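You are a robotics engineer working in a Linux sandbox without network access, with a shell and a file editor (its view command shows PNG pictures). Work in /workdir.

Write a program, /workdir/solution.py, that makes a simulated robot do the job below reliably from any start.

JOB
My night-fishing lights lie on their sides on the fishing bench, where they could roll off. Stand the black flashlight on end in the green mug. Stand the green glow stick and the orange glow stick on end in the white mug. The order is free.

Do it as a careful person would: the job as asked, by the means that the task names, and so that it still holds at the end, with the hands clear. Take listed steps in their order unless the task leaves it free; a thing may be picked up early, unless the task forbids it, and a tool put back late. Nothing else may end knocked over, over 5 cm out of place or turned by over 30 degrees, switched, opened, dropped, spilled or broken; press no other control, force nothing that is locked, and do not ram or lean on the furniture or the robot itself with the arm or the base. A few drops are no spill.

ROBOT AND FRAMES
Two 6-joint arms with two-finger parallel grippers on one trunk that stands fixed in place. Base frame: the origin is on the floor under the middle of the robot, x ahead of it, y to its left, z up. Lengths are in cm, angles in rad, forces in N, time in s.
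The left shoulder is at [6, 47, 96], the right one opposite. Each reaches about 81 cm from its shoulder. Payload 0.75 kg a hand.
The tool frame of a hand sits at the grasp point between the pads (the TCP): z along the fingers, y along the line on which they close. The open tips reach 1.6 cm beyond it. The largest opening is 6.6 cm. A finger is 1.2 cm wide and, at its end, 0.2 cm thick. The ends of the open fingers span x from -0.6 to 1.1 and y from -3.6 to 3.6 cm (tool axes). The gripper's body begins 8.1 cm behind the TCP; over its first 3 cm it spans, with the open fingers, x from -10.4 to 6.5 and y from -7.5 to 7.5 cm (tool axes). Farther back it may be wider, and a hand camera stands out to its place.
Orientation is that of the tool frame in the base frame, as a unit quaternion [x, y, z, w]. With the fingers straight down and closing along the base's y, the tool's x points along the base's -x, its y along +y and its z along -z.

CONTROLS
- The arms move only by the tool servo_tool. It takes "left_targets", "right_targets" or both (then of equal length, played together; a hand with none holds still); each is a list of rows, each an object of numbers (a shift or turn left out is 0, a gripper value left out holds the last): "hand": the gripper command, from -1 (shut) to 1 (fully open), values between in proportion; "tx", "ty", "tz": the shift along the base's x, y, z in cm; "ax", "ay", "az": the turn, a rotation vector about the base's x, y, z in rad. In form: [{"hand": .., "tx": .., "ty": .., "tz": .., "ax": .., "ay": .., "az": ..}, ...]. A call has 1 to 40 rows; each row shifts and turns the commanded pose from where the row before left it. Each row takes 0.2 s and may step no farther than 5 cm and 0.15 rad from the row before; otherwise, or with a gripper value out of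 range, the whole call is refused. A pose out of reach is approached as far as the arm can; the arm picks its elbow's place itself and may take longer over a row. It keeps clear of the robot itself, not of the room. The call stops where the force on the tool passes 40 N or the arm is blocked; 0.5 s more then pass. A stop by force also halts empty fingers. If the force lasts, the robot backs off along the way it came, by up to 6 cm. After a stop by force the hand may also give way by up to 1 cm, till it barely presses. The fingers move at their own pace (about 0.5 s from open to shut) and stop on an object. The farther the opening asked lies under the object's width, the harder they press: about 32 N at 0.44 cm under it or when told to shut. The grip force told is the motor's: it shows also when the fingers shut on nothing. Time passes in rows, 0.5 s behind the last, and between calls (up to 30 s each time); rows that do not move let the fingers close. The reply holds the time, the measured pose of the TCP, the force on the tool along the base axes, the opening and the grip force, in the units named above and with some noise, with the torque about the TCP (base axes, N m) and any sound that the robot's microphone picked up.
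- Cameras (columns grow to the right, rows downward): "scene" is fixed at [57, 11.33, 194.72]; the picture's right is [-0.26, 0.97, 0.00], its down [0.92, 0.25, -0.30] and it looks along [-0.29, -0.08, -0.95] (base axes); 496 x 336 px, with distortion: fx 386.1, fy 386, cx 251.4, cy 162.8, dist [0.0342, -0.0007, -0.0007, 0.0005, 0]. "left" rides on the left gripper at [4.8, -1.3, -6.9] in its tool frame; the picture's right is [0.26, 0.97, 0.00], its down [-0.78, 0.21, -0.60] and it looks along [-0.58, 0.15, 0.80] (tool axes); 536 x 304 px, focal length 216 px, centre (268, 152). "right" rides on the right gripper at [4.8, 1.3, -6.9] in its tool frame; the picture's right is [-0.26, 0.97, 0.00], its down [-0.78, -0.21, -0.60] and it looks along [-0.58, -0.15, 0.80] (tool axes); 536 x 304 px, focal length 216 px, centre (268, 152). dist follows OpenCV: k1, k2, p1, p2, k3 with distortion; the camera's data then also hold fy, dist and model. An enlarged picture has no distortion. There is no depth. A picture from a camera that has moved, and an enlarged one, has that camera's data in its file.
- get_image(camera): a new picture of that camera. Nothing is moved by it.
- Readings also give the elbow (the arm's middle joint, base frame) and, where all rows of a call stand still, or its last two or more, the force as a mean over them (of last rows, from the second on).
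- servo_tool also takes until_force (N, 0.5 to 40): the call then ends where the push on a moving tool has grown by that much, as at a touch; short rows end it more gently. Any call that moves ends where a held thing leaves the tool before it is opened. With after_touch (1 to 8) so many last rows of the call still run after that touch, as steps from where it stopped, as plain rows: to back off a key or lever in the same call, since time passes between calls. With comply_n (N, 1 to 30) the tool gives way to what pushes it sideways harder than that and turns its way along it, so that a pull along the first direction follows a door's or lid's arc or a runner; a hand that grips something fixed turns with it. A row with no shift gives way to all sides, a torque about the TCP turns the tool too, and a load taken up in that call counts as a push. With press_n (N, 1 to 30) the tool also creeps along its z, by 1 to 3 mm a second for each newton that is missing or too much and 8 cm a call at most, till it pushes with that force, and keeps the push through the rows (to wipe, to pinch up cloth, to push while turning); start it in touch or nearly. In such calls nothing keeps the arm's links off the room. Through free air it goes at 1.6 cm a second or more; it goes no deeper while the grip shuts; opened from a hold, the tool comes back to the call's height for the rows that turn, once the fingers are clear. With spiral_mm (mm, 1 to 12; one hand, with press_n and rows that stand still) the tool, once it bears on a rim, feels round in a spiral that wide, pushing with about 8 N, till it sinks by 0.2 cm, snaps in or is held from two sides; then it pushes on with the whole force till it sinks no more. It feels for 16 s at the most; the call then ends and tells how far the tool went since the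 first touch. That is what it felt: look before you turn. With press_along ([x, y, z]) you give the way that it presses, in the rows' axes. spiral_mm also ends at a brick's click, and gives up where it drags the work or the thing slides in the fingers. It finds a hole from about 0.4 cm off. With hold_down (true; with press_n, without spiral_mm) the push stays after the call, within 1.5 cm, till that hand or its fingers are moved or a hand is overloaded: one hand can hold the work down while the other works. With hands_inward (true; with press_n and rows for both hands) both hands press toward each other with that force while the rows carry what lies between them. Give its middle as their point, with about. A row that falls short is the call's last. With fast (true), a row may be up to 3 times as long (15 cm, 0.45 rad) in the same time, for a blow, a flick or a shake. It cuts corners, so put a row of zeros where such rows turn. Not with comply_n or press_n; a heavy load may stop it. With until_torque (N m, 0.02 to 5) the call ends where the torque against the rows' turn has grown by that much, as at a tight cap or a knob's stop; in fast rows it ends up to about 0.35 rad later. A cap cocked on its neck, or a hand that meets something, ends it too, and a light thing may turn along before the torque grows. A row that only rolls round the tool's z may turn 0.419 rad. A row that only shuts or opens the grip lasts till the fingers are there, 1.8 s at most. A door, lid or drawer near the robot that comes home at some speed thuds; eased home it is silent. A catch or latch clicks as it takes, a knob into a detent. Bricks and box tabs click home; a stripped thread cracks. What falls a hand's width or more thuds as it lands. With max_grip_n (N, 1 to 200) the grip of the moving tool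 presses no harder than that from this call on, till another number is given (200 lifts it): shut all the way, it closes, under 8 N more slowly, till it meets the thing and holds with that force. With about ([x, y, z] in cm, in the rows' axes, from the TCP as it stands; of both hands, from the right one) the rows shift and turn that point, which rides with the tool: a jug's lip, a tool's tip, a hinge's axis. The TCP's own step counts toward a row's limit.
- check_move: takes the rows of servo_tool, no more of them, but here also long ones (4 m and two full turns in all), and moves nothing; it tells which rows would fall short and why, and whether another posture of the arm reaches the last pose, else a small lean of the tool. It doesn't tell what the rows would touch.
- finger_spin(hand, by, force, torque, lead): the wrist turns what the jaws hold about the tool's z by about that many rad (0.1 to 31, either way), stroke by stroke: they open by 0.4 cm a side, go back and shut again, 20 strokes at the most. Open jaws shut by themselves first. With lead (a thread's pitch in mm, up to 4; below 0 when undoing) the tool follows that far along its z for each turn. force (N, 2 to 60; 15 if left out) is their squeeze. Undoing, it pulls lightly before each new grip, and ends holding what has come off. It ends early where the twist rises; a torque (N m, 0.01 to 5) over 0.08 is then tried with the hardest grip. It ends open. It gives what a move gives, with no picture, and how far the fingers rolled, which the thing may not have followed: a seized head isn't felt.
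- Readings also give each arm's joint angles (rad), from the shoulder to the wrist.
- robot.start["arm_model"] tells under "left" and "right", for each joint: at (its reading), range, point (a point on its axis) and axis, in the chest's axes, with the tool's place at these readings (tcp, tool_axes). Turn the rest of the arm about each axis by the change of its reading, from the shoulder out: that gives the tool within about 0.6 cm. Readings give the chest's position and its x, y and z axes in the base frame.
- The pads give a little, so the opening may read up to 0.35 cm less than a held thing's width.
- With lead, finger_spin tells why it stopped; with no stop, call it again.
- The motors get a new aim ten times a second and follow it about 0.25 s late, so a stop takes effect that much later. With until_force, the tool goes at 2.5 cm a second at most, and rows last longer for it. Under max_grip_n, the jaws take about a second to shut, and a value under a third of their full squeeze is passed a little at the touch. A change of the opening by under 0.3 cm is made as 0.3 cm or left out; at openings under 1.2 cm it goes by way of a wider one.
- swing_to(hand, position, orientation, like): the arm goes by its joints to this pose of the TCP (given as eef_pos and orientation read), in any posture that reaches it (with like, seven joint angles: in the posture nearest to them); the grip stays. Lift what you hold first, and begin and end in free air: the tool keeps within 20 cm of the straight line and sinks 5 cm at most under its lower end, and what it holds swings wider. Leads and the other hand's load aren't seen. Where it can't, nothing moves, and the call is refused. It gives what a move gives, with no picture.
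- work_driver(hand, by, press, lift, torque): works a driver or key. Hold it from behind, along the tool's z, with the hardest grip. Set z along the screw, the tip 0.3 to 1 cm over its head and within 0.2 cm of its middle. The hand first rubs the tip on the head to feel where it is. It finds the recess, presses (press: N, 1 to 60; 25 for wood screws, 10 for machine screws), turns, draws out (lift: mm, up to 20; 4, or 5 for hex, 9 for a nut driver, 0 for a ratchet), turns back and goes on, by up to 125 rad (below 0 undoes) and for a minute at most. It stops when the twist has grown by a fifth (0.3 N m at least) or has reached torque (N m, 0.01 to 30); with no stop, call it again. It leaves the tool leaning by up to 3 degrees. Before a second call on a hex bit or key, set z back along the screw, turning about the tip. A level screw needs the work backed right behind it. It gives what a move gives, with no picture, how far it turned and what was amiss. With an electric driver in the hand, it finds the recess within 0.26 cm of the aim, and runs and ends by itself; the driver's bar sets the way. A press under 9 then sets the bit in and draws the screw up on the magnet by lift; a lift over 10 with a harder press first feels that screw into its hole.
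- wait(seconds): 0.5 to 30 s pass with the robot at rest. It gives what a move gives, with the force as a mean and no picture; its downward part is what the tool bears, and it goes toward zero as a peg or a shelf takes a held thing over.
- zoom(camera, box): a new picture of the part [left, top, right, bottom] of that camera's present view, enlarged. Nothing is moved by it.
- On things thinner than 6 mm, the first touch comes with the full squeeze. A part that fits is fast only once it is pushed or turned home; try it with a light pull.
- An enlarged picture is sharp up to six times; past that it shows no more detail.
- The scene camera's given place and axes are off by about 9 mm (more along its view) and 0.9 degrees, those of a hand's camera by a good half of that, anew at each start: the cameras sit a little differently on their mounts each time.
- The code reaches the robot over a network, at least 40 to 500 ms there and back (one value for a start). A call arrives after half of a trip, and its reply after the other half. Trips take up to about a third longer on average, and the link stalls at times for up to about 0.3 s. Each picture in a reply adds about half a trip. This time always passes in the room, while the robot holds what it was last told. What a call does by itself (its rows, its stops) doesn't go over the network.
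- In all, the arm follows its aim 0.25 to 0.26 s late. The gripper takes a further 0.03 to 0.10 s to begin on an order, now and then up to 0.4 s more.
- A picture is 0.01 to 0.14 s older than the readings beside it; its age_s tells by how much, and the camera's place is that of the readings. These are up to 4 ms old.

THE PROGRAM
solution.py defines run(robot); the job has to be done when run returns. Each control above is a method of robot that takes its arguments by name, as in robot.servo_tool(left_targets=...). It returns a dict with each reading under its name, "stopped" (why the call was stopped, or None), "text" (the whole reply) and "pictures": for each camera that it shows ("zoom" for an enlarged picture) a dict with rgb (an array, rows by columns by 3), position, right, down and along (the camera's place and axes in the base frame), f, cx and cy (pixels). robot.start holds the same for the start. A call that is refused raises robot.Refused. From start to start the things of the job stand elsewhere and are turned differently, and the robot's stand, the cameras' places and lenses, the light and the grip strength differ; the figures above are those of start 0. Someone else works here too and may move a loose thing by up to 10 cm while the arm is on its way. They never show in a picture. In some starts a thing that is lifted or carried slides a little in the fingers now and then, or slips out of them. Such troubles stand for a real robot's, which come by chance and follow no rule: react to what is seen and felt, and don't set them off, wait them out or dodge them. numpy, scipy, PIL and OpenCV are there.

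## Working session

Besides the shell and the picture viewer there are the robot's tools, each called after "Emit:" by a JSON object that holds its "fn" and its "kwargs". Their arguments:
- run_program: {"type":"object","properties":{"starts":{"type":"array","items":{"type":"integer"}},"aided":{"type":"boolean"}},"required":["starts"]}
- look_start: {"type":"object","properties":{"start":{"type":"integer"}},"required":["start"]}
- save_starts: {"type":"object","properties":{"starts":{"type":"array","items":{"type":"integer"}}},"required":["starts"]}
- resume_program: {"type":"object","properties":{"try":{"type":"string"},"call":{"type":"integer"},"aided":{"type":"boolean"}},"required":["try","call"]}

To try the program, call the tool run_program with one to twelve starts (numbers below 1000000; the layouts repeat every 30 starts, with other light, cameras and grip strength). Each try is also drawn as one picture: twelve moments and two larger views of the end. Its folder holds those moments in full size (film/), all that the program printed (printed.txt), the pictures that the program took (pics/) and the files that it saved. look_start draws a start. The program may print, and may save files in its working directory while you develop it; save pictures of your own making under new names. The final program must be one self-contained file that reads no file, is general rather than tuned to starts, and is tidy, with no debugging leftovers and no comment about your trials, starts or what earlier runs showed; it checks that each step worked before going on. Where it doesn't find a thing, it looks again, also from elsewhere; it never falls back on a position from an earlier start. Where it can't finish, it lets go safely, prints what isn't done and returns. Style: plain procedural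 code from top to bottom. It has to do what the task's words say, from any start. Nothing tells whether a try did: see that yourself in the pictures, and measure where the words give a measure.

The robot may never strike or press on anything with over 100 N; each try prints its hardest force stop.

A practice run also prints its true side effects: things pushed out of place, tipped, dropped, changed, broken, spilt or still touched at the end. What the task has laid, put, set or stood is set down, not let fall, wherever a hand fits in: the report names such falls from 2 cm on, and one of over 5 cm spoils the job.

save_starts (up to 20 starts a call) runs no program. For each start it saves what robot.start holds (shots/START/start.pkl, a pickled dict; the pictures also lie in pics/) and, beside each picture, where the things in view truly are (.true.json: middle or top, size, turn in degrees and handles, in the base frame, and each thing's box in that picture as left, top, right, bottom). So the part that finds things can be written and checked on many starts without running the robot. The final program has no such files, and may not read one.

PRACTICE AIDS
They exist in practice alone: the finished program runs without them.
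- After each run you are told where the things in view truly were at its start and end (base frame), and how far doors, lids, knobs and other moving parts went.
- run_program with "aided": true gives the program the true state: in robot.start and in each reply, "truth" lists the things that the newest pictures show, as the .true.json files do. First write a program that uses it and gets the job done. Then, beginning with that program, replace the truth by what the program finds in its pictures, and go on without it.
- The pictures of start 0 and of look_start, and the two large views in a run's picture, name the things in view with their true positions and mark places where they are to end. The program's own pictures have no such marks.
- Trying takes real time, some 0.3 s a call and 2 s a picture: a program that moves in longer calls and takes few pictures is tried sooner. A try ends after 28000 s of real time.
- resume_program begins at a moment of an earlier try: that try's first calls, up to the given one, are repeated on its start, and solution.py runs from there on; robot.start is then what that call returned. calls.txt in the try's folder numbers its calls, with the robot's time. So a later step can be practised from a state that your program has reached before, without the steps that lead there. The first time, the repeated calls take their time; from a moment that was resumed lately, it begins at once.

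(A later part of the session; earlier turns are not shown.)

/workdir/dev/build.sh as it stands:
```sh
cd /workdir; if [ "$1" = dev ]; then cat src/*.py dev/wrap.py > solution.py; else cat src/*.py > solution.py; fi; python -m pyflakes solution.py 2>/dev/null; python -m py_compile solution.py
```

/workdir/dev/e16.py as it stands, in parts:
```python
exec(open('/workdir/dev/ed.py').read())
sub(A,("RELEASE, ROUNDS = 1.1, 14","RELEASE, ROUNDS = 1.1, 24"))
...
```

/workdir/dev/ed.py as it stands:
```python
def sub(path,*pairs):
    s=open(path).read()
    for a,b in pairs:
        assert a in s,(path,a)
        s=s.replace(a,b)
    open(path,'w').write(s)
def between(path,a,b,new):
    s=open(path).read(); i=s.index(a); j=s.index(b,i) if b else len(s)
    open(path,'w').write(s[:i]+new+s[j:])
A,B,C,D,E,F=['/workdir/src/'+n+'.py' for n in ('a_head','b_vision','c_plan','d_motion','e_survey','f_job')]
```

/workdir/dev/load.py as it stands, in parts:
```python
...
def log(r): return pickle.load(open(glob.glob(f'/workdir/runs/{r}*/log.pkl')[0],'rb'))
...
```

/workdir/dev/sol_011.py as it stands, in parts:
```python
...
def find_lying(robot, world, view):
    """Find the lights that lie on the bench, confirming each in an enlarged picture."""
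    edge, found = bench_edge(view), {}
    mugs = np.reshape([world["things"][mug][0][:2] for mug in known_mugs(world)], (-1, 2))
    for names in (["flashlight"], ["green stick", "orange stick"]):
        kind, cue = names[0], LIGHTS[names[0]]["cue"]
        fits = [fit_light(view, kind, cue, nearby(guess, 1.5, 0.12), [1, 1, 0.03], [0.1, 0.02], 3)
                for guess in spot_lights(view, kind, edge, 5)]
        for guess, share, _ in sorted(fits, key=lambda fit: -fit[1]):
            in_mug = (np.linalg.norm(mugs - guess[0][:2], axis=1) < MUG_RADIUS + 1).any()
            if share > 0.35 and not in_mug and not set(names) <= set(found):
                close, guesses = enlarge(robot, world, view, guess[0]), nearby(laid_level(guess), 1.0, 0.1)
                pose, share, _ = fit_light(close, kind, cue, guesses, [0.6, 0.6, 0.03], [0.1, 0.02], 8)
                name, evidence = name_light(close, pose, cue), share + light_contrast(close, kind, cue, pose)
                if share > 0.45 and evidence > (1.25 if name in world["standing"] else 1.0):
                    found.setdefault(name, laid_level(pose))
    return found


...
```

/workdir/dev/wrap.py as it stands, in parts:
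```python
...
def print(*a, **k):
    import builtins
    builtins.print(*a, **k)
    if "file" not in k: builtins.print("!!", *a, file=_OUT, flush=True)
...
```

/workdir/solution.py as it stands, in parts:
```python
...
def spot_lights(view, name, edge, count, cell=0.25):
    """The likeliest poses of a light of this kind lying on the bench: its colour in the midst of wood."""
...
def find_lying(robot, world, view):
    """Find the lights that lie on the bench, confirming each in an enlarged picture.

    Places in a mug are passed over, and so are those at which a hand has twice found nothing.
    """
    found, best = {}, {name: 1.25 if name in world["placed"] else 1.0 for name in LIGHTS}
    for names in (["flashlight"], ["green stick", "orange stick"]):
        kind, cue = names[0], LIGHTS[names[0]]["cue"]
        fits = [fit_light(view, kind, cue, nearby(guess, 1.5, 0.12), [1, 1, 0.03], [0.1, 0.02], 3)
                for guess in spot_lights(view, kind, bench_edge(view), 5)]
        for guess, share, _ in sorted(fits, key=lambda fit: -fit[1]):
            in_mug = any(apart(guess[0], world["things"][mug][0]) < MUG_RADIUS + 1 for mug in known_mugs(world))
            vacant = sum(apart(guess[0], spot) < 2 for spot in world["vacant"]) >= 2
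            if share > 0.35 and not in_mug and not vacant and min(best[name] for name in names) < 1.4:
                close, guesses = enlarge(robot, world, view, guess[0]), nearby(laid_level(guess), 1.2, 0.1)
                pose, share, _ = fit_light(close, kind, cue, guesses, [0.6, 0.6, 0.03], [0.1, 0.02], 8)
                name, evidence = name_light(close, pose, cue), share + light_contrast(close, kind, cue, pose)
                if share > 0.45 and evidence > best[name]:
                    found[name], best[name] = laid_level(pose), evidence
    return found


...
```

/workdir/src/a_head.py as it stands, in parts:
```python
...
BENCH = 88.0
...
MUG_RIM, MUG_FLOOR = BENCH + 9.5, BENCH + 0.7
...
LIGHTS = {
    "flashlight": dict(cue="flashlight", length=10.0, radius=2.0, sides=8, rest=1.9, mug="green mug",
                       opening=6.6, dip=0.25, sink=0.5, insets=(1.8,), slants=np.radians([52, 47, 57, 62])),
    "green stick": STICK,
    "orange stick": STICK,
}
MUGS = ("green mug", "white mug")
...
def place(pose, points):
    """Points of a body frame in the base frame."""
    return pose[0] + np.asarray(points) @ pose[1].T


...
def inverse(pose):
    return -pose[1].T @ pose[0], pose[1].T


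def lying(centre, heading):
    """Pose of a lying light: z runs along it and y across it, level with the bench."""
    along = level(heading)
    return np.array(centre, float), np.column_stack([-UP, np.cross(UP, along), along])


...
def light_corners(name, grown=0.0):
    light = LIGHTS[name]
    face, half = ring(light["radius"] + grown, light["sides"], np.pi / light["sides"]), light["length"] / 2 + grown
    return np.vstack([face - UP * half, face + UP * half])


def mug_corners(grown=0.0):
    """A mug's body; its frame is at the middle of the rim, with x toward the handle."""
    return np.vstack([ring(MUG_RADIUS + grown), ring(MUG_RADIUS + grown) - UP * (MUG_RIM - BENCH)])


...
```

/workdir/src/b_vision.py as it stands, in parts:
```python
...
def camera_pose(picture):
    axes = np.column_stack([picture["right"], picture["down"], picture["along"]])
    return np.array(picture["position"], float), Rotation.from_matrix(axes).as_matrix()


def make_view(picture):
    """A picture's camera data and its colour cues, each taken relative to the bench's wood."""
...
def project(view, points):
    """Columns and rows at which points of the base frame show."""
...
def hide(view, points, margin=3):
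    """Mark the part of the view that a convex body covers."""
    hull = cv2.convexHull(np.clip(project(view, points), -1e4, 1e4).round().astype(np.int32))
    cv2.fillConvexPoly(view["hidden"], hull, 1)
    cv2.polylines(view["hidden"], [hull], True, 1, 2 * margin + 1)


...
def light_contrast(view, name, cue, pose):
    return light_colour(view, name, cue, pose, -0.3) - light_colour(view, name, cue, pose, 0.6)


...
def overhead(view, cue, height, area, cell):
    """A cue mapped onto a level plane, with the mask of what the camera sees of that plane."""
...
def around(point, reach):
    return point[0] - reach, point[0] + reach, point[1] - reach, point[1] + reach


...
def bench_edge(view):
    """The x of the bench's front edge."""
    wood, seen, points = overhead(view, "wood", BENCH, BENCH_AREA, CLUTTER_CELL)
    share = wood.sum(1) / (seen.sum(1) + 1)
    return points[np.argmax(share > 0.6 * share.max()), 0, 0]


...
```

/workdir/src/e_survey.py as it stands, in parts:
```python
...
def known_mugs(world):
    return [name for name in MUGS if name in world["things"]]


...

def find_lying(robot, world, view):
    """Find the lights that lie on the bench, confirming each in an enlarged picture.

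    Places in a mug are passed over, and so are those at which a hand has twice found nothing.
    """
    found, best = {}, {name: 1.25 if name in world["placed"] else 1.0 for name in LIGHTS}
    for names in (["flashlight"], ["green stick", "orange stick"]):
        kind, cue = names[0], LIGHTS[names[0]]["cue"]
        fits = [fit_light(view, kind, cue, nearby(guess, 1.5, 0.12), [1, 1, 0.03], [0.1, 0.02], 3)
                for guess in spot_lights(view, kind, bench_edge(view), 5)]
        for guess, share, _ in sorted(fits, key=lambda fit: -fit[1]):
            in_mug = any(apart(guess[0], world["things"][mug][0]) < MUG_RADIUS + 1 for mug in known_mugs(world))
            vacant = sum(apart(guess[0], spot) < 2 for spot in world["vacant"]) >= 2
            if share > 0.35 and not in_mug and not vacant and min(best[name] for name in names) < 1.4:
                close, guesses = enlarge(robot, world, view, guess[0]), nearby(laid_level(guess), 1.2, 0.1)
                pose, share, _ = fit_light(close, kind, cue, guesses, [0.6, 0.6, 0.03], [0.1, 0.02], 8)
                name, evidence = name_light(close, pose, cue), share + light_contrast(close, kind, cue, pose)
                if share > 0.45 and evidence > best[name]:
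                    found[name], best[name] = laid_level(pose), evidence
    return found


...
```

```bash
cd /workdir && awk -F'[][]' '$2>=126 && $2<=167' runs/016_start1/dev.txt | cut -c1-190 | head -60
```

```text
[126] survey: {'green mug': ([ 38.19, -22.53,  97.5 ]), 'white mug': ([42.98,  9.03, 97.5 ]), 'flashlight': ([ 39.11, -22.89,  93.6 ]), 'orange stick': ([45.08,  8.19, 95.63]), 'green stick'
[126] plan_next: green stick right direct True slant 60 inset 3.0 y [0.35 0.94 0.  ] score 3.0
[127] set_fingers: 4.0 -> 4.0 at [ 29.43 -46.76 116.07] F None play [ 3.27 16.   10.    4.    4.    4.  ]
[128] swing: True [ 27.85 -12.65  99.08] q [ 1.3   0.11  1.8  -0.67  1.23  1.  ]
[129] fit_light: green stick [ 42.76 -12.51  89.15] z[ 0.94  0.33 -0.06] q [1. 1.]
[130] go_to: True [ 33.23 -13.27  95.77] err [0.03 0.14 0.13] 0.5 misses [0.19]
[131] fit_light: green stick [ 42.87 -12.2   89.12] z[ 0.94  0.33 -0.07] q [0.98 0.98]
[132] go_to: True [ 36.24 -13.08  92.89] err [-0.09 -0.08 -0.01] 0.0 misses [0.12]
[133] fit_light: green stick [ 43.26 -12.03  88.95] z[ 0.94  0.33 -0.05] q [0.98 0.98]
[134] go_to: True [ 38.15 -13.    91.16] err [-0.03  0.03  0.04] 0.7 misses [0.05]
[135] set_fingers: 2.7 -> 2.7 at [ 38.2  -12.95  91.19] F [-8.8, -12.2, 0.5] play [ 3.65 16.    9.65  4.    4.    4.63]
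[140] touch_down: z-nominal [2.36, 0.68, 0.67, -0.11, -0.28, -0.3, -0.32, -0.31] Fz [2.6, 6.7, 11.7, 0.1]
[141] set_fingers: 0.0 -> 1.27 at [ 39.25 -13.01  90.2 ] F [-0.4, -0.3, 0.1] play [ 3.65 16.    6.98  4.    4.    1.99]
[143] fit_light: green stick [-3.37 -0.03  3.7 ] z[-0.85 -0.01  0.53] q [0.55 0.92]
[143] see_held: True tip in light [ 0.13 -0.06 -4.22] slant 58
[145] swing: True [ 37.78  -7.56 118.57] q [ 1.    0.12  1.16 -0.29  1.2  -2.81]
[146] fit_light: green stick [-3.54 -0.02  3.66] z[-0.84 -0.01  0.54] q [0.25 0.46]
[146] fit_light: green stick [-4.47 -0.06 -0.46] z[-0.96  0.01 -0.27] q [0.11 0.19]
[146] fit_light: green stick [-4.77 -0.07  0.62] z[-0.99  0.01 -0.15] q [0.15 0.21]
[146] fit_light: green stick [-4.85 -0.07  1.23] z[-1.    0.01 -0.04] q [0.17 0.25]
[146] fit_light: green stick [-4.83 -0.07  1.87] z[-1.    0.01  0.08] q [0.21 0.32]
[146] fit_light: green stick [-4.71 -0.07  2.49] z[-0.98  0.01  0.2 ] q [0.2  0.33]
[146] fit_light: green stick [-4.18 -0.03  2.26] z[-0.95 -0.    0.32] q [0.23 0.38]
[146] fit_light: green stick [-4.27 -0.06  4.1 ] z[-0.9   0.01  0.43] q [0.22 0.39]
[146] fit_light: green stick [-3.54 -0.02  3.66] z[-0.84 -0.01  0.54] q [0.25 0.46]
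[146] fit_light: green stick [-2.96  0.01  4.5 ] z[-0.75 -0.    0.66] q [0.54 1.  ]
[146] fit_light: green stick [-2.36  0.01  3.47] z[-0.72 -0.01  0.69] q [0.31 0.57]
[146] fit_light: green stick [-1.69 -0.01  4.1 ] z[-0.62 -0.01  0.78] q [0.19 0.33]
[146] see_held: True tip in light [-0.04  0.01 -4.36] slant 49
[146] fit_mug: mug [43.69  8.34 97.46] z[ 0. -0.  1.] q [0.65 0.76]
[146] locate_mug: [43.7   8.27 97.41] twist [-0.13 -0.11 -0.12]
[148] swing: True [ 35.81 -10.41 103.36] q [ 1.16  0.36  1.31 -0.68  1.52  1.6 ]
[150] go_to: True [36.22 -9.99 91.35] err [0.04 0.13 0.01] 0.5 misses [18.36, 12.03, 0.31, 0.13]
[153] touch_down: z-nominal [26.52, 28.42, 19.29, 13.21, 1.48, 1.21, 0.25, 0.25, 0.25] Fz [4.6, 11.4, 13.3, 1.3]
[154] set_fingers: 2.4 -> 2.35 at [ 36.1  -10.15  90.32] F [0.0, 4.7, 1.3] play [ 3.65 16.    5.96  4.    4.    1.99]
[156] set_fingers: 6.6 -> 6.59 at [33.04 -8.96 93.6 ] F [1.1, -1.3, -8.8] play [ 3.65 16.    5.96  4.    4.    1.99]
[157] set_fingers: 7.7 -> 6.59 at [33.04 -8.94 93.64] F [0.8, 0.6, -8.4] play [ 3.65 16.    5.96  4.    4.    1.99]
[159] swing: True [ 30.42 -47.08 117.44] q [-0.03 -0.29  1.48  0.04  1.98  0.02]
[164] survey: {'green mug': ([ 38.19, -22.53,  97.5 ]), 'white mug': ([42.97,  9.02, 97.5 ]), 'orange stick': ([45.07,  8.19, 95.63]), 'flashlight': ([62.4 , -1.91, 89.9 ]), 'green stick': (
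[165] swing: True [ 32.86 -22.24 108.79] q [ 0.75  0.03  1.44 -0.01  1.69  0.75]
[166] fit_mug: mug [ 38.55 -22.85  97.4 ] z[-0.03  0.01  1.  ] q [0.8 0.8]
[166] locate_mug: [ 38.2  -22.7   97.23] twist [-0.8   1.76 -0.04]
[166] fit_light: flashlight [ 39.12 -23.12  93.33] z[ 0.18 -0.02 -0.98] q [0.78 0.78]
[166] note_if_standing: True
[167] swing: True [ 29.76 -46.66 116.28] q [-0.   -0.36  1.58  0.02  1.9   0.01]
[167] plan_next: green stick right direct True slant 67 inset 3.0 y [0. 1. 0.] score 4.7
```

View /workdir/runs/016_start1/film.png

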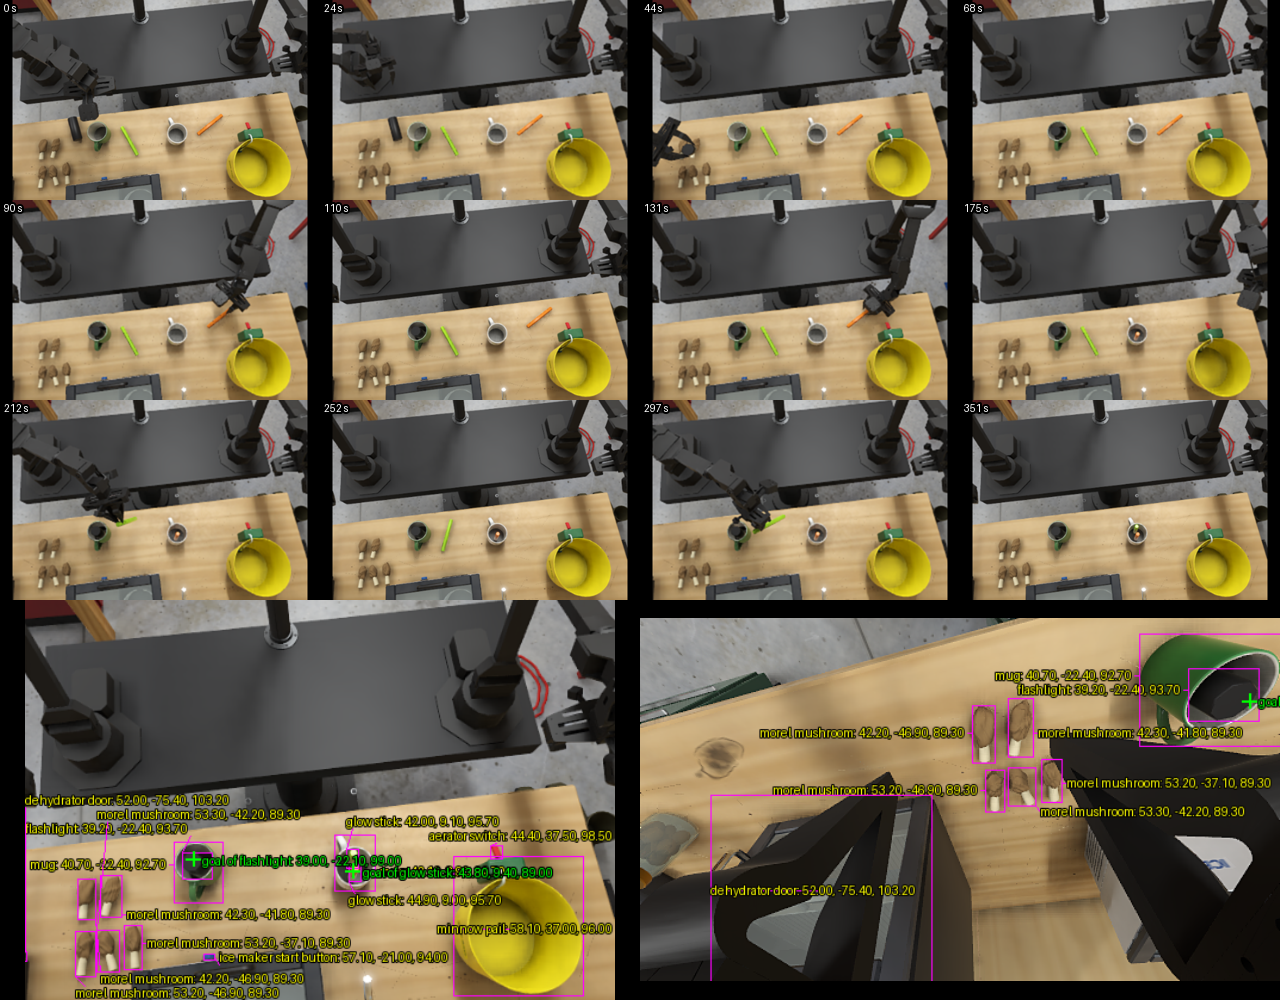

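```bash
cd /workdir && cat dev/show.py dev/load.py dev/t_scene.py; python dev/show.py '016_start1' 160 164 sz
```

```text
"""show.py RUN first last [cols]: pictures of a run with the fits drawn"""
import sys; exec(open('/workdir/dev/load.py').read())
d=glob.glob(f'/workdir/runs/{sys.argv[1]}')[0]; L=pickle.load(open(d+'/log.pkl','rb')); F=pickle.load(open(d+'/fits.pkl','rb'))
a,b=int(sys.argv[2]),int(sys.argv[3]); kinds=sys.argv[4] if len(sys.argv)>4 else 'lr'; ims=[]
for i,l in enumerate(L):
    for k,p in l[2].get('pictures',{}).items():
        if a<=i<=b and k[0] in kinds and i>0:
            im=p['rgb'].copy(); t=''
            for j,tag,px,q,h in F:
                if j==i:
                    H=np.unpackbits(h)[:im.shape[0]*im.shape[1]].reshape(im.shape[:2]); cv2.drawContours(im,cv2.findContours(H,cv2.RETR_LIST,cv2.CHAIN_APPROX_NONE)[0],-1,(0,120,255),1)
                    cv2.polylines(im,[cv2.convexHull((np.clip(px,-1e4,1e4)*8).astype(np.int32))],True,(255,0,255) if q[1]>.45 else (255,0,0),1,cv2.LINE_AA,3); t+=f' {tag[:3]} {q[0]:.2f}/{q[1]:.2f}'
            cv2.putText(im,f'{i}{t}',(3,14),0,.45,(255,255,255),3); cv2.putText(im,f'{i}{t}',(3,14),0,.45,(0,0,0),1); ims.append(im)
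tile(ims,3)
import glob, pickle, json, time
exec(''.join(open(f).read() for f in sorted(glob.glob('/workdir/src/*.py'))))
np.set_printoptions(precision=2,suppress=True,linewidth=200)
def shot(s): return pickle.load(open(f'/workdir/shots/{s}/start.pkl','rb'))
def named(T):
    o={}
    st=sorted([t for t in T if t['name']=='glow stick'],key=lambda t:t['centre'][1]); mg=sorted([t for t in T if t['name']=='mug'],key=lambda t:t['centre'][1])
    for t in T:
        if t['name']=='flashlight': o['flashlight']=lying(t['centre'],np.radians(t['yaw']))
    if len(st)==2:
        for n,t in zip(('green stick','orange stick'),st): o[n]=lying(t['centre'],np.radians(t['yaw']))
    if len(mg)==2:
        for n,t in zip(MUGS,mg):
            a=np.radians(t['yaw']); c=np.array(t['centre'])-1.87*level(a); c[2]=MUG_RIM; o[n]=(c,turn(a*UP))
    return o
def truth(s): return named(json.load(open(f'/workdir/shots/{s}/pics/000_scene.true.json'))['things'])
def drawhull(im,view,pose,corners,col=(255,0,255),K=1):
    px=(project(view,place(pose,corners))+.5)*K-.5
    cv2.polylines(im,[cv2.convexHull((np.clip(px,-1e4,1e4)*8).astype(np.int32))],True,col,1,cv2.LINE_AA,3)
def tile(ims,n,path='/workdir/dev/v.png'):
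    H=max(i.shape[0] for i in ims); W=max(i.shape[1] for i in ims); o=np.zeros((H*((len(ims)+n-1)//n),W*n,3),np.uint8)
    for k,i in enumerate(ims):
        if i.ndim==2: i=np.dstack([np.clip(i*255,0,255).astype(np.uint8)]*3)
        o[k//n*H:k//n*H+i.shape[0],k%n*W:k%n*W+i.shape[1]]=i
    cv2.imwrite(path,o[:,:,::-1])
def log(r): return pickle.load(open(glob.glob(f'/workdir/runs/{r}*/log.pkl')[0],'rb'))
class Replay:
    """serves logged pictures in order"""
    def __init__(s,L,i=1): s.L,s.i,s.start=L,i,L[0][2]
    def nxt(s,name):
        while s.L[s.i][0]!=name: s.i+=1
        s.i+=1; return s.L[s.i-1][2]
    def get_image(s,**k): return s.nxt('get_image')
    def zoom(s,**k): return s.nxt('zoom')
    def servo_tool(s,**k): return s.nxt('servo_tool')
import sys; exec(open('/workdir/dev/load.py').read())
V=[(s,shot(s)['pictures']['scene']) for s in range(40)]+[(int(d.split('start')[1]),[l[2]['pictures'].get('scene') for l in pickle.load(open(d+'/log.pkl','rb')) if l[0]=='get_image'][0]) for d in glob.glob('/workdir/runs/006*')]
for i,(s,p) in enumerate(V):
    v=make_view(p); T=truth(s); e=bench_edge(v); o=[]
    for n,ns in (('flashlight',['flashlight']),('green stick',['green stick','orange stick'])):
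        for P in spot_lights(v,n,e,len(ns)+1):
            f=fit_light(v,n,[P],[1,1,.03],.03,3); d=min(np.linalg.norm(T[m][0]-f[0][0]) for m in ns)
            o.append(f"{n[0]}{'+' if d<4.5 else '-'}{f[2]:.2f}")
    print(s,e,*o,end='\n' if i%3==2 else '  |  ')
```

View /workdir/dev/v.png

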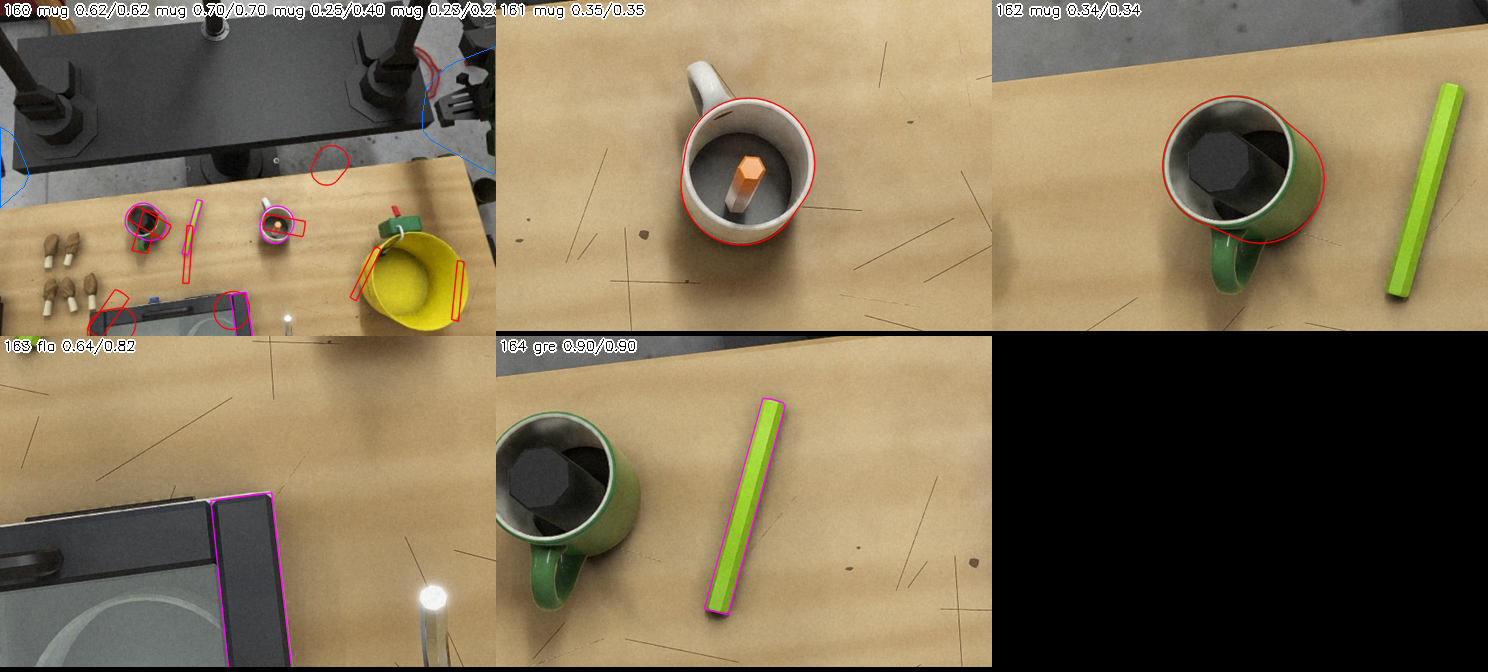

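```bash
cd /workdir && cat > dev/t_phantom.py <<'EOF'
import sys; exec(open('/workdir/dev/load.py').read())
rows=[]
for d in sorted(glob.glob(f'/workdir/runs/{sys.argv[1]}')):
    try: L=pickle.load(open(d+'/log.pkl','rb')); F=pickle.load(open(d+'/fits.pkl','rb'))
    except Exception: continue
    for j,tag,px,q,h in F:
        p=L[j][2]['pictures'].get('zoom')
        if p is None or tag=='mug' or q[0]<=0.45: continue
        T=[t for t in L[j][2].get('truth',[])+L[j-1][2].get('truth',[]) if t['name'] in('flashlight','glow stick')]
        v=dict(p,pose=camera_pose(p)); 
        if any(t['centre'][2]>97 for t in T): continue
        dist=min([np.linalg.norm(project(v,np.array(t['centre']))-px.mean(0)) for t in T if (t['name']=='flashlight')==(tag=='flashlight')]+[999])
        H,W=p['rgb'].shape[:2]; margin=min(px.min(),W-px[:,0].max(),H-px[:,1].max())
        rows.append((d[-11:],j,tag[:3],dist<60,round(q[0],2),round(margin)))
for real in (True,False):
    R=[r for r in rows if r[3]==real]; print(real,len(R),'cut',sum(r[5]<0 for r in R))
    print([ (r[0][-7:],r[1],r[2],r[4],r[5]) for r in R if (r[5]<3)==real])
EOF
python dev/t_phantom.py '01[0-6]*'
```

```text
True 337 cut 0
[]
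False 96 cut 6
[('_start4', 8, 'gre', np.float64(0.6), 86), ('_start4', 25, 'gre', np.float64(0.61), 86), ('_start4', 63, 'gre', np.float64(0.61), 85), ('_start4', 242, 'fla', np.float64(0.48), 137), ('_start4', 271, 'fla', np.float64(0.49), 137), ('_start4', 327, 'fla', np.float64(0.5), 137), ('_start4', 356, 'fla', np.float64(0.48), 137), ('_start4', 385, 'fla', np.float64(0.48), 137), ('_start4', 441, 'fla', np.float64(0.47), 137), ('start14', 153, 'fla', np.float64(0.67), 87), ('start14', 161, 'fla', np.float64(0.67), 87), ('start14', 170, 'fla', np.float64(0.51), 73), ('start16', 53, 'fla', np.float64(0.58), 66), ('start16', 94, 'fla', np.float64(0.57), 65), ('start16', 109, 'fla', np.float64(0.58), 65), ('start16', 115, 'fla', np.float64(0.58), 65), ('start16', 121, 'fla', np.float64(0.57), 65), ('start16', 127, 'fla', np.float64(0.56), 65), ('_start4', 161, 'fla', np.float64(0.5), 139), ('start16', 52, 'fla', np.float64(0.78), 38), ('start16', 68, 'fla', np.float64(0.78), 42), ('start16', 112, 'fla', np.float64(0.78), 35), ('start16', 136, 'fla', np.float64(0.78), 35), ('start16', 178, 'fla', np.float64(0.78), 35), ('start17', 56, 'fla', np.float64(0.69), 55), ('start17', 92, 'fla', np.float64(0.69), 55), ('start17', 137, 'fla', np.float64(0.69), 55), ('start17', 168, 'fla', np.float64(0.69), 55), ('start17', 192, 'fla', np.float64(0.69), 55), ('start17', 217, 'fla', np.float64(0.7), 54), ('start20', 409, 'gre', np.float64(0.5), 28), ('start20', 558, 'gre', np.float64(0.53), 27), ('start20', 693, 'gre', np.float64(0.98), 58), ('start20', 694, 'gre', np.float64(0.52), 28), ('start20', 695, 'gre', np.float64(0.53), 33), ('start21', 116, 'fla', np.float64(0.62), 104), ('start21', 167, 'fla', np.float64(0.61), 104), ('start22', 91, 'fla', np.float64(0.51), 112), ('start22',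 135, 'fla', np.float64(0.47), 107), ('start24', 7, 'fla', np.float64(0.78), 104), ('start24', 54, 'fla', np.float64(0.79), 104), ('start24', 99, 'fla', np.float64(0.78), 104), ('start24', 101, 'gre', np.float64(0.47), 130), ('start24', 124, 'fla', np.float64(0.8), 104), ('start24', 143, 'fla', np.float64(0.8), 104), ('start24', 168, 'fla', np.float64(0.79), 104), ('start24', 188, 'fla', np.float64(0.79), 104), ('start24', 226, 'fla', np.float64(0.8), 104), ('start24', 238, 'fla', np.float64(0.8), 104), ('start24', 250, 'fla', np.float64(0.8), 104), ('start24', 309, 'fla', np.float64(0.8), 104), ('start17', 94, 'fla', np.float64(0.69), 55), ('start17', 117, 'fla', np.float64(0.69), 55), ('start17', 143, 'fla', np.float64(0.69), 55), ('start17', 192, 'fla', np.float64(0.68), 55), ('start17', 240, 'fla', np.float64(0.69), 55), ('start20', 185, 'gre', np.float64(0.5), 70), ('start20', 247, 'gre', np.float64(0.48), 84), ('start20', 291, 'gre', np.float64(0.48), 82), ('start24', 7, 'fla', np.float64(0.78), 104), ('start24', 54, 'fla', np.float64(0.79), 104), ('start24', 106, 'fla', np.float64(0.81), 104), ('start24', 151, 'fla', np.float64(0.8), 104), ('start25', 100, 'gre', np.float64(0.49), 113), ('start26', 50, 'fla', np.float64(0.8), 122), ('start26', 81, 'fla', np.float64(0.8), 122), ('start26', 110, 'fla', np.float64(0.8), 122), ('start26', 141, 'fla', np.float64(0.8), 122), ('start26', 171, 'fla', np.float64(0.8), 122), ('start26', 201, 'fla', np.float64(0.8), 122), ('start26', 230, 'fla', np.float64(0.8), 122), ('start26', 259, 'fla', np.float64(0.8), 122), ('start26', 288, 'fla', np.float64(0.8), 122), ('start26', 339, 'fla', np.float64(0.8), 122), ('start26', 387, 'fla', np.float64(0.8), 122), ('_start0', 7, 'fla', np.float64(0.76), 80), ('_start0', 53, 'fla', np.float64(0.76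), 81), ('_start0', 106, 'fla', np.float64(0.76), 81), ('_start0', 156, 'fla', np.float64(0.76), 81), ('start26', 23, 'fla', np.float64(0.8), 122), ('start26', 89, 'fla', np.float64(0.8), 122), ('start26', 138, 'fla', np.float64(0.8), 122), ('start26', 187, 'fla', np.float64(0.8), 122), ('start28', 6, 'fla', np.float64(0.49), 84), ('start28', 56, 'gre', np.float64(0.59), 106), ('start28', 98, 'gre', np.float64(0.6), 106), ('start29', 118, 'fla', np.float64(0.66), 3), ('start29', 121, 'gre', np.float64(0.5), 51), ('start29', 122, 'gre', np.float64(0.48), 44), ('start29', 166, 'fla', np.float64(0.64), 3)]
```

```bash
cd /workdir && cat > dev/t_phantom2.py <<'EOF'
import sys; exec(open('/workdir/dev/load.py').read())
rows=[]; ims=[]
for d in sorted(glob.glob(f'/workdir/runs/{sys.argv[1]}')):
    try: L=pickle.load(open(d+'/log.pkl','rb')); F=pickle.load(open(d+'/fits.pkl','rb'))
    except Exception: continue
    seen=set()
    for j,tag,px,q,h in F:
        p=L[j][2]['pictures'].get('zoom')
        if p is None or tag=='mug' or q[0]<=0.45: continue
        T=[t for t in L[j][2].get('truth',[])+L[j-1][2].get('truth',[]) if t['name'] in('flashlight','glow stick')]
        if any(t['centre'][2]>97 for t in T): continue
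        key=(tag,)+tuple(np.round(np.array(p['along'])*60))
        if key in seen: continue
        seen.add(key); v=make_view(p)
        dist=min([np.linalg.norm(project(v,np.array(t['centre']))-px.mean(0)) for t in T if (t['name']=='flashlight')==(tag=='flashlight')]+[999])
        m=np.ones(v['hidden'].shape,np.uint8); cv2.fillConvexPoly(m,cv2.convexHull(px.astype(np.int32)),0); D=cv2.distanceTransform(m,cv2.DIST_L2,5)/(p['f']/108)
        cue='flashlight' if tag=='flashlight' else 'stick'
        band=(D>0.6)&(D<1.6); near=(D>0.4)&(D<0.8); ev=q[0]+v['cues'][cue][m==0].mean()-v['cues'][cue][near].mean()
        rows.append((d[-7:],j,tag[:3],dist<60,round(float(ev),2),round(float(v['cues']['wood'][band].mean()),2)))
for kind in ('fla','gre'):
  for real in (True,False):
    R=sorted([r for r in rows if r[3]==real and r[2]==kind],key=lambda r:r[5]*(1 if real else -1)); print(kind,real,len(R),[(r[0],r[1],r[4],r[5]) for r in R[:12]])
EOF
python dev/t_phantom2.py '01[0-6]*'
```

```text
fla True 30 [('start18', 6, 1.25, 0.55), ('start18', 6, 1.25, 0.55), ('start24', 6, 1.18, 0.56), ('start24', 6, 1.18, 0.56), ('_start7', 6, 1.17, 0.6), ('start20', 6, 1.49, 0.7), ('start20', 6, 1.48, 0.7), ('start20', 6, 1.49, 0.7), ('start27', 6, 1.33, 0.73), ('start21', 6, 1.71, 0.73), ('start15', 6, 1.57, 0.74), ('_start6', 6, 1.38, 0.74)]
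fla False 1 [('start28', 6, 0.81, 0.5)]
gre True 32 [('start27', 7, 1.67, 0.83), ('start17', 7, 1.84, 0.89), ('start17', 7, 1.85, 0.9), ('start21', 7, 1.87, 0.91), ('start15', 7, 1.64, 0.93), ('start15', 7, 1.64, 0.93), ('start20', 7, 1.83, 0.94), ('start26', 7, 1.84, 0.97), ('start26', 7, 1.84, 0.97), ('start11', 7, 1.72, 1.0), ('_start4', 7, 1.87, 1.0), ('_start6', 7, 1.87, 1.0)]
gre False 0 []
```

```bash
cd /workdir && sed -i "s/key=(tag,)+tuple(np.round(np.array(p\['along'\])\*60))/key=(tag,round(p['cx']\/20),round(p['cy']\/20))/" dev/t_phantom2.py && python dev/t_phantom2.py '01[0-6]*'
```

```text
fla True 43 [('start18', 6, 1.25, 0.55), ('start18', 6, 1.25, 0.55), ('start24', 6, 1.18, 0.56), ('start24', 6, 1.18, 0.56), ('_start7', 6, 1.17, 0.6), ('start20', 6, 1.49, 0.7), ('start20', 6, 1.48, 0.7), ('start20', 6, 1.49, 0.7), ('start27', 6, 1.33, 0.73), ('start21', 6, 1.71, 0.73), ('start15', 6, 1.57, 0.74), ('_start6', 6, 1.38, 0.74)]
fla False 19 [('_start1', 48, 1.05, 0.63), ('start29', 118, 0.96, 0.62), ('_start1', 77, 0.88, 0.6), ('_start4', 242, 0.74, 0.54), ('_start4', 161, 0.77, 0.54), ('start16', 53, 0.92, 0.53), ('start22', 91, 0.8, 0.53), ('start16', 52, 1.2, 0.52), ('_start0', 7, 1.12, 0.52), ('start21', 116, 0.95, 0.51), ('start24', 7, 1.14, 0.5), ('start24', 7, 1.14, 0.5)]
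gre True 105 [('start14', 8, 1.6, 0.74), ('_start0', 9, 1.71, 0.78), ('_start6', 8, 1.63, 0.82), ('start27', 7, 1.67, 0.83), ('_start6', 8, 1.66, 0.83), ('_start6', 82, 1.66, 0.83), ('start20', 46, 1.89, 0.85), ('start20', 159, 1.83, 0.85), ('start21', 8, 1.89, 0.87), ('start17', 7, 1.84, 0.89), ('start16', 111, 1.15, 0.9), ('start17', 7, 1.85, 0.9)]
gre False 11 [('start24', 101, 1.07, 0.97), ('_start4', 8, 1.36, 0.95), ('start20', 409, 1.17, 0.95), ('start20', 558, 1.21, 0.95), ('start20', 185, 1.07, 0.95), ('start20', 247, 1.03, 0.95), ('start20', 291, 1.03, 0.95), ('start25', 100, 1.06, 0.95), ('start28', 56, 1.25, 0.95), ('start29', 121, 1.16, 0.95), ('start29', 122, 1.13, 0.67)]
```

```bash
cd /workdir && cat dev/pick.py; ls -d runs/01[0-6]*start{18,24,7,16,0,26}; python dev/pick.py '015_start18:3,6' '015_start24:3,6,7' '01?_start7:6' '012_start16:52' '016_start0:7' '016_start26:23'
```

```text
"""pick.py RUN:i,j,k RUN:... [cols]: chosen pictures with fits"""
import sys; exec(open('/workdir/dev/load.py').read())
ims=[]; cols=3
for a in sys.argv[1:]:
    if ':' not in a: cols=int(a); continue
    r,ix=a.split(':'); d=glob.glob(f'/workdir/runs/{r}')[0]; L=pickle.load(open(d+'/log.pkl','rb')); F=pickle.load(open(d+'/fits.pkl','rb'))
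    for i in map(int,ix.split(',')):
        for k,p in L[i][2].get('pictures',{}).items():
            im=p['rgb'].copy(); t=''
            for j,tag,px,q,h in F:
                if j==i:
                    cv2.polylines(im,[cv2.convexHull((np.clip(px,-1e4,1e4)*8).astype(np.int32))],True,(255,0,255) if q[1]>.45 else (255,0,0),1,cv2.LINE_AA,3); t+=f' {tag[:2]} {q[0]:.2f}/{q[1]:.2f}'.replace('0.','.')
            cv2.putText(im,f'{i}{t}',(3,14),0,.42,(255,255,255),3); cv2.putText(im,f'{i}{t}',(3,14),0,.42,(0,0,0),1); ims.append(im)
tile(ims,cols)
runs/010_start7
runs/011_start16
runs/012_start16
runs/012_start18
runs/012_start24
runs/015_start18
runs/015_start24
runs/015_start26
runs/016_start0
runs/016_start26
```

View /workdir/dev/v.png

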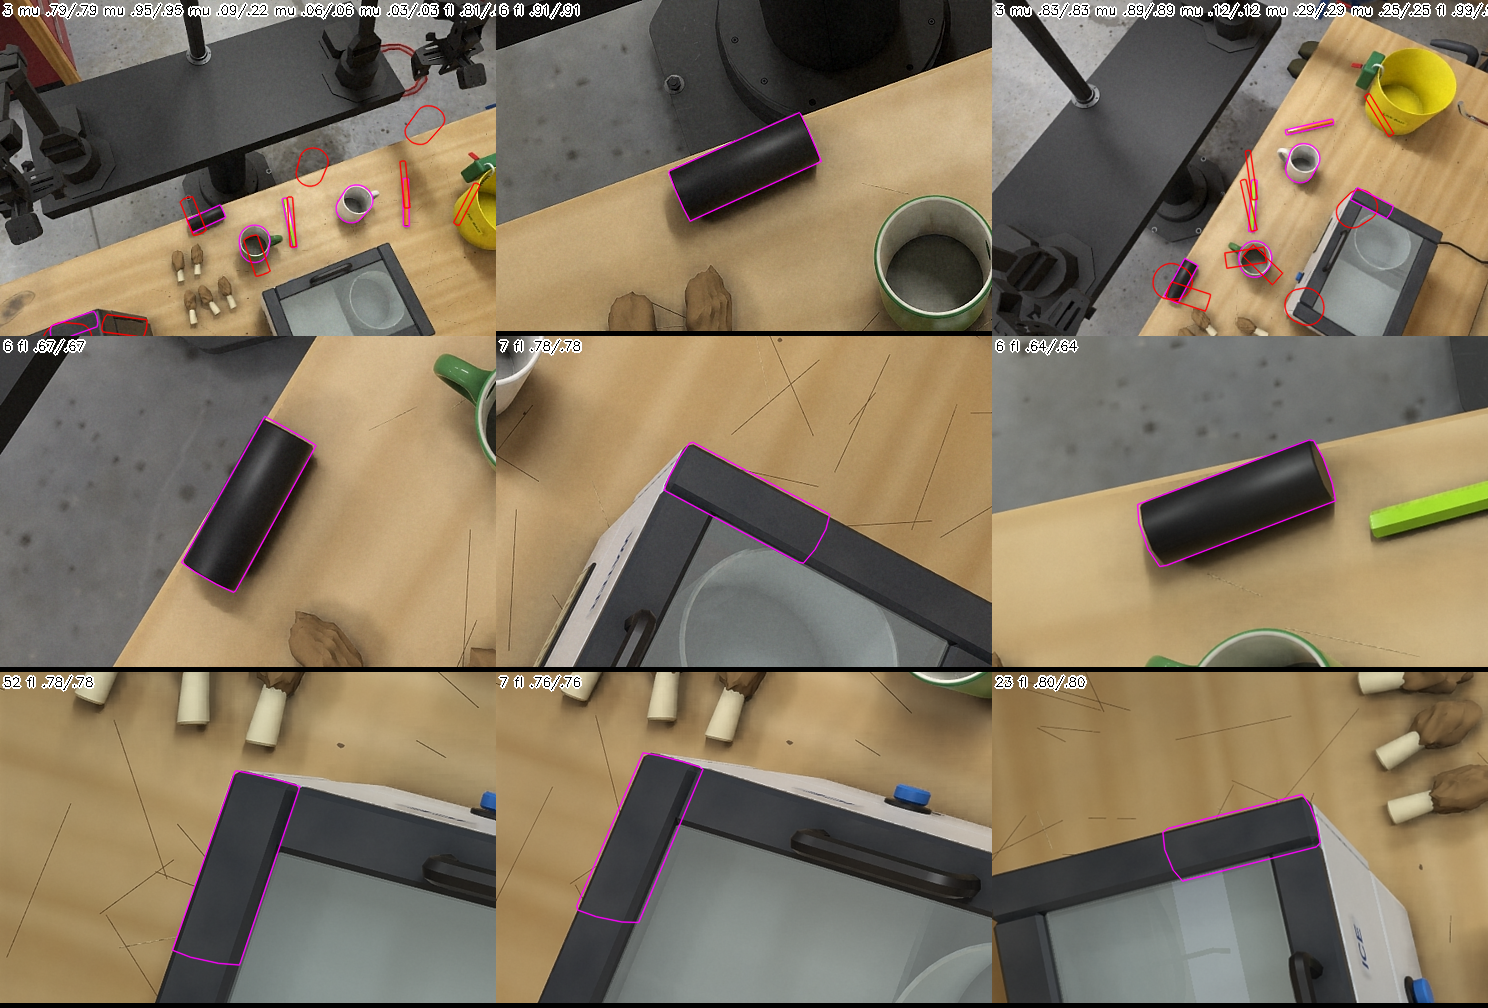

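```bash
cd /workdir && cat > dev/e17.py <<'EOF'
exec(open('/workdir/dev/ed.py').read())
sub(E,("def find_lying(robot, world, view):",'''def wood_around(world, view, name, pose, edge):
    """The share of wood in what shows of the bench round a lying light, past the mugs."""
    light, view = LIGHTS[name], dict(view, hidden=view["hidden"].copy())
    hide(view, place(pose, light_corners(name, 0.5)))
    for mug in known_mugs(world):
        hide(view, world["things"][mug][0] + mug_corners(0.5))
    wood, seen, points = overhead(view, "wood", BENCH + light["rest"], around(pose[0], 10), 0.25)
    _, across, along = np.moveaxis(abs(place(inverse(pose), points)), -1, 0)
    near = (across < light["radius"] + 2) & (along < light["length"] / 2 + 2) & (points[..., 0] > edge + 1.5)
    return wood[near].sum() / (seen[near].sum() + 1)


def find_lying(robot, world, view):'''))
EOF
python dev/e17.py; cat > dev/t_phantom3.py <<'EOF'
import sys; exec(open('/workdir/dev/load.py').read())
rows=[]
def back(v,px,z):
    d=v['pose'][1]@np.r_[(px-[v['cx']-.5,v['cy']-.5])/v['f'],1]; return v['pose'][0]+d*(z-v['pose'][0][2])/d[2]
for d in sorted(glob.glob(f'/workdir/runs/{sys.argv[1]}')):
    try: L=pickle.load(open(d+'/log.pkl','rb')); F=pickle.load(open(d+'/fits.pkl','rb'))
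    except Exception: continue
    seen=set(); edge=bench_edge([make_view(l[2]['pictures']['scene']) for l in L[1:8] if l[0]=='get_image'][0]); mugs={}
    for j,tag,px,q,h in F:
        p=L[j][2]['pictures'].get('zoom')
        if p is None: continue
        v=dict(p,pose=camera_pose(p))
        if tag=='mug':
            mugs={MUGS[0]:(back(v,px[:48].mean(0),MUG_RIM),0),MUGS[1]:mugs.get(MUGS[0],(np.zeros(3),0))}; continue
        if q[0]<=0.45: continue
        T=[t for t in L[j][2].get('truth',[])+L[j-1][2].get('truth',[]) if t['name'] in('flashlight','glow stick')]
        if any(t['centre'][2]>97 for t in T): continue
        key=(tag,round(p['cx']/20),round(p['cy']/20))
        if key in seen: continue
        seen.add(key); v=make_view(p); n=len(px)//2; z=BENCH+LIGHTS[tag]['rest']; a,b=back(v,px[:n].mean(0),z),back(v,px[n:].mean(0),z)
        pose=lying((a+b)/2,np.arctan2(*(b-a)[1::-1]))
        dist=min([np.linalg.norm(project(v,np.array(t['centre']))-px.mean(0)) for t in T if (t['name']=='flashlight')==(tag=='flashlight')]+[999])
        rows.append((d[-11:],j,tag[:3],dist<60,round(float(q[0]+light_contrast(v,tag,LIGHTS[tag]['cue'],pose)),2),round(float(wood_around(dict(things=mugs),v,tag,pose,edge)),2)))
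for kind in ('fla','gre'):
  for real in (True,False):
    R=sorted([r for r in rows if r[3]==real and r[2]==kind],key=lambda r:r[5]*(1 if real else -1)); print(kind,real,len(R),[(r[0],r[1],r[4],r[5]) for r in R[:9]])
    if real: print('  weakest',[(r[0],r[1],r[4],r[5]) for r in sorted(R,key=lambda r:r[4])[:6]])
EOF
python dev/t_phantom3.py '01[0-6]*'
```

```text
fla True 43 [('016_start26', 24, 1.56, 0.93), ('015_start25', 98, 1.27, 0.94), ('012_start18', 113, 1.55, 0.96), ('015_start25', 120, 1.28, 0.96), ('012_start20', 6, 1.56, 0.97), ('015_start20', 6, 1.56, 0.97), ('016_start20', 6, 1.56, 0.97), ('/010_start7', 6, 1.31, 0.98), ('012_start18', 6, 1.37, 0.99)]
  weakest [('015_start25', 76, 1.26, 1.0), ('015_start25', 98, 1.27, 0.94), ('015_start25', 120, 1.28, 0.96), ('/010_start7', 6, 1.31, 0.98), ('016_start28', 7, 1.32, 0.99), ('/010_start9', 63, 1.33, 1.0)]
fla False 19 [('016_start29', 118, 1.03, 0.73), ('/016_start1', 48, 1.26, 0.65), ('/016_start1', 77, 1.05, 0.61), ('012_start16', 52, 1.32, 0.56), ('/016_start0', 7, 1.26, 0.56), ('011_start16', 53, 0.98, 0.55), ('/010_start4', 242, 0.71, 0.54), ('012_start22', 91, 0.71, 0.54), ('/011_start4', 161, 0.75, 0.53)]
gre True 105 [('010_start11', 73, 1.75, 0.86), ('011_start16', 111, 1.02, 0.94), ('015_start18', 38, 1.71, 0.94), ('015_start18', 123, 1.73, 0.94), ('016_start29', 60, 1.02, 0.96), ('/011_start4', 117, 1.02, 0.97), ('012_start20', 408, 1.14, 0.97), ('012_start20', 559, 1.01, 0.97), ('/016_start0', 108, 0.96, 0.97)]
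  weakest [('/016_start0', 108, 0.96, 0.97), ('012_start20', 559, 1.01, 0.97), ('011_start16', 111, 1.02, 0.94), ('016_start29', 60, 1.02, 0.96), ('/011_start4', 117, 1.02, 0.97), ('012_start24', 227, 1.03, 0.98)]
gre False 11 [('012_start24', 101, 1.01, 0.98), ('/010_start4', 8, 1.22, 0.97), ('012_start20', 558, 1.09, 0.97), ('016_start28', 56, 1.18, 0.97), ('012_start20', 409, 1.06, 0.96), ('015_start20', 185, 0.97, 0.96), ('015_start20', 247, 0.94, 0.96), ('015_start20', 291, 0.94, 0.96), ('016_start29', 121, 1.04, 0.96)]
```

```bash
cd /workdir && cat > dev/e17.py <<'EOF'
exec(open('/workdir/dev/ed.py').read())
sub(E,("""    found, best = {}, {name: 1.25 if name in world["placed"] else 1.0 for name in LIGHTS}
""","""    found, edge = {}, bench_edge(view)
    best = {name: 1.25 if name in world["placed"] else 1.0 for name in LIGHTS}
"""),("spot_lights(view, kind, bench_edge(view), 5)","spot_lights(view, kind, edge, 5)"),
("""                if share > 0.45 and evidence > best[name]:
""","""                evidence -= 1.5 * max(0.0, 0.85 - wood_around(world, close, kind, pose, edge))
                if share > 0.45 and evidence > best[name]:
"""))
EOF
python dev/e17.py && sh dev/build.sh dev && cp solution.py dev/sol_017.py
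```

```text
(no output)
```

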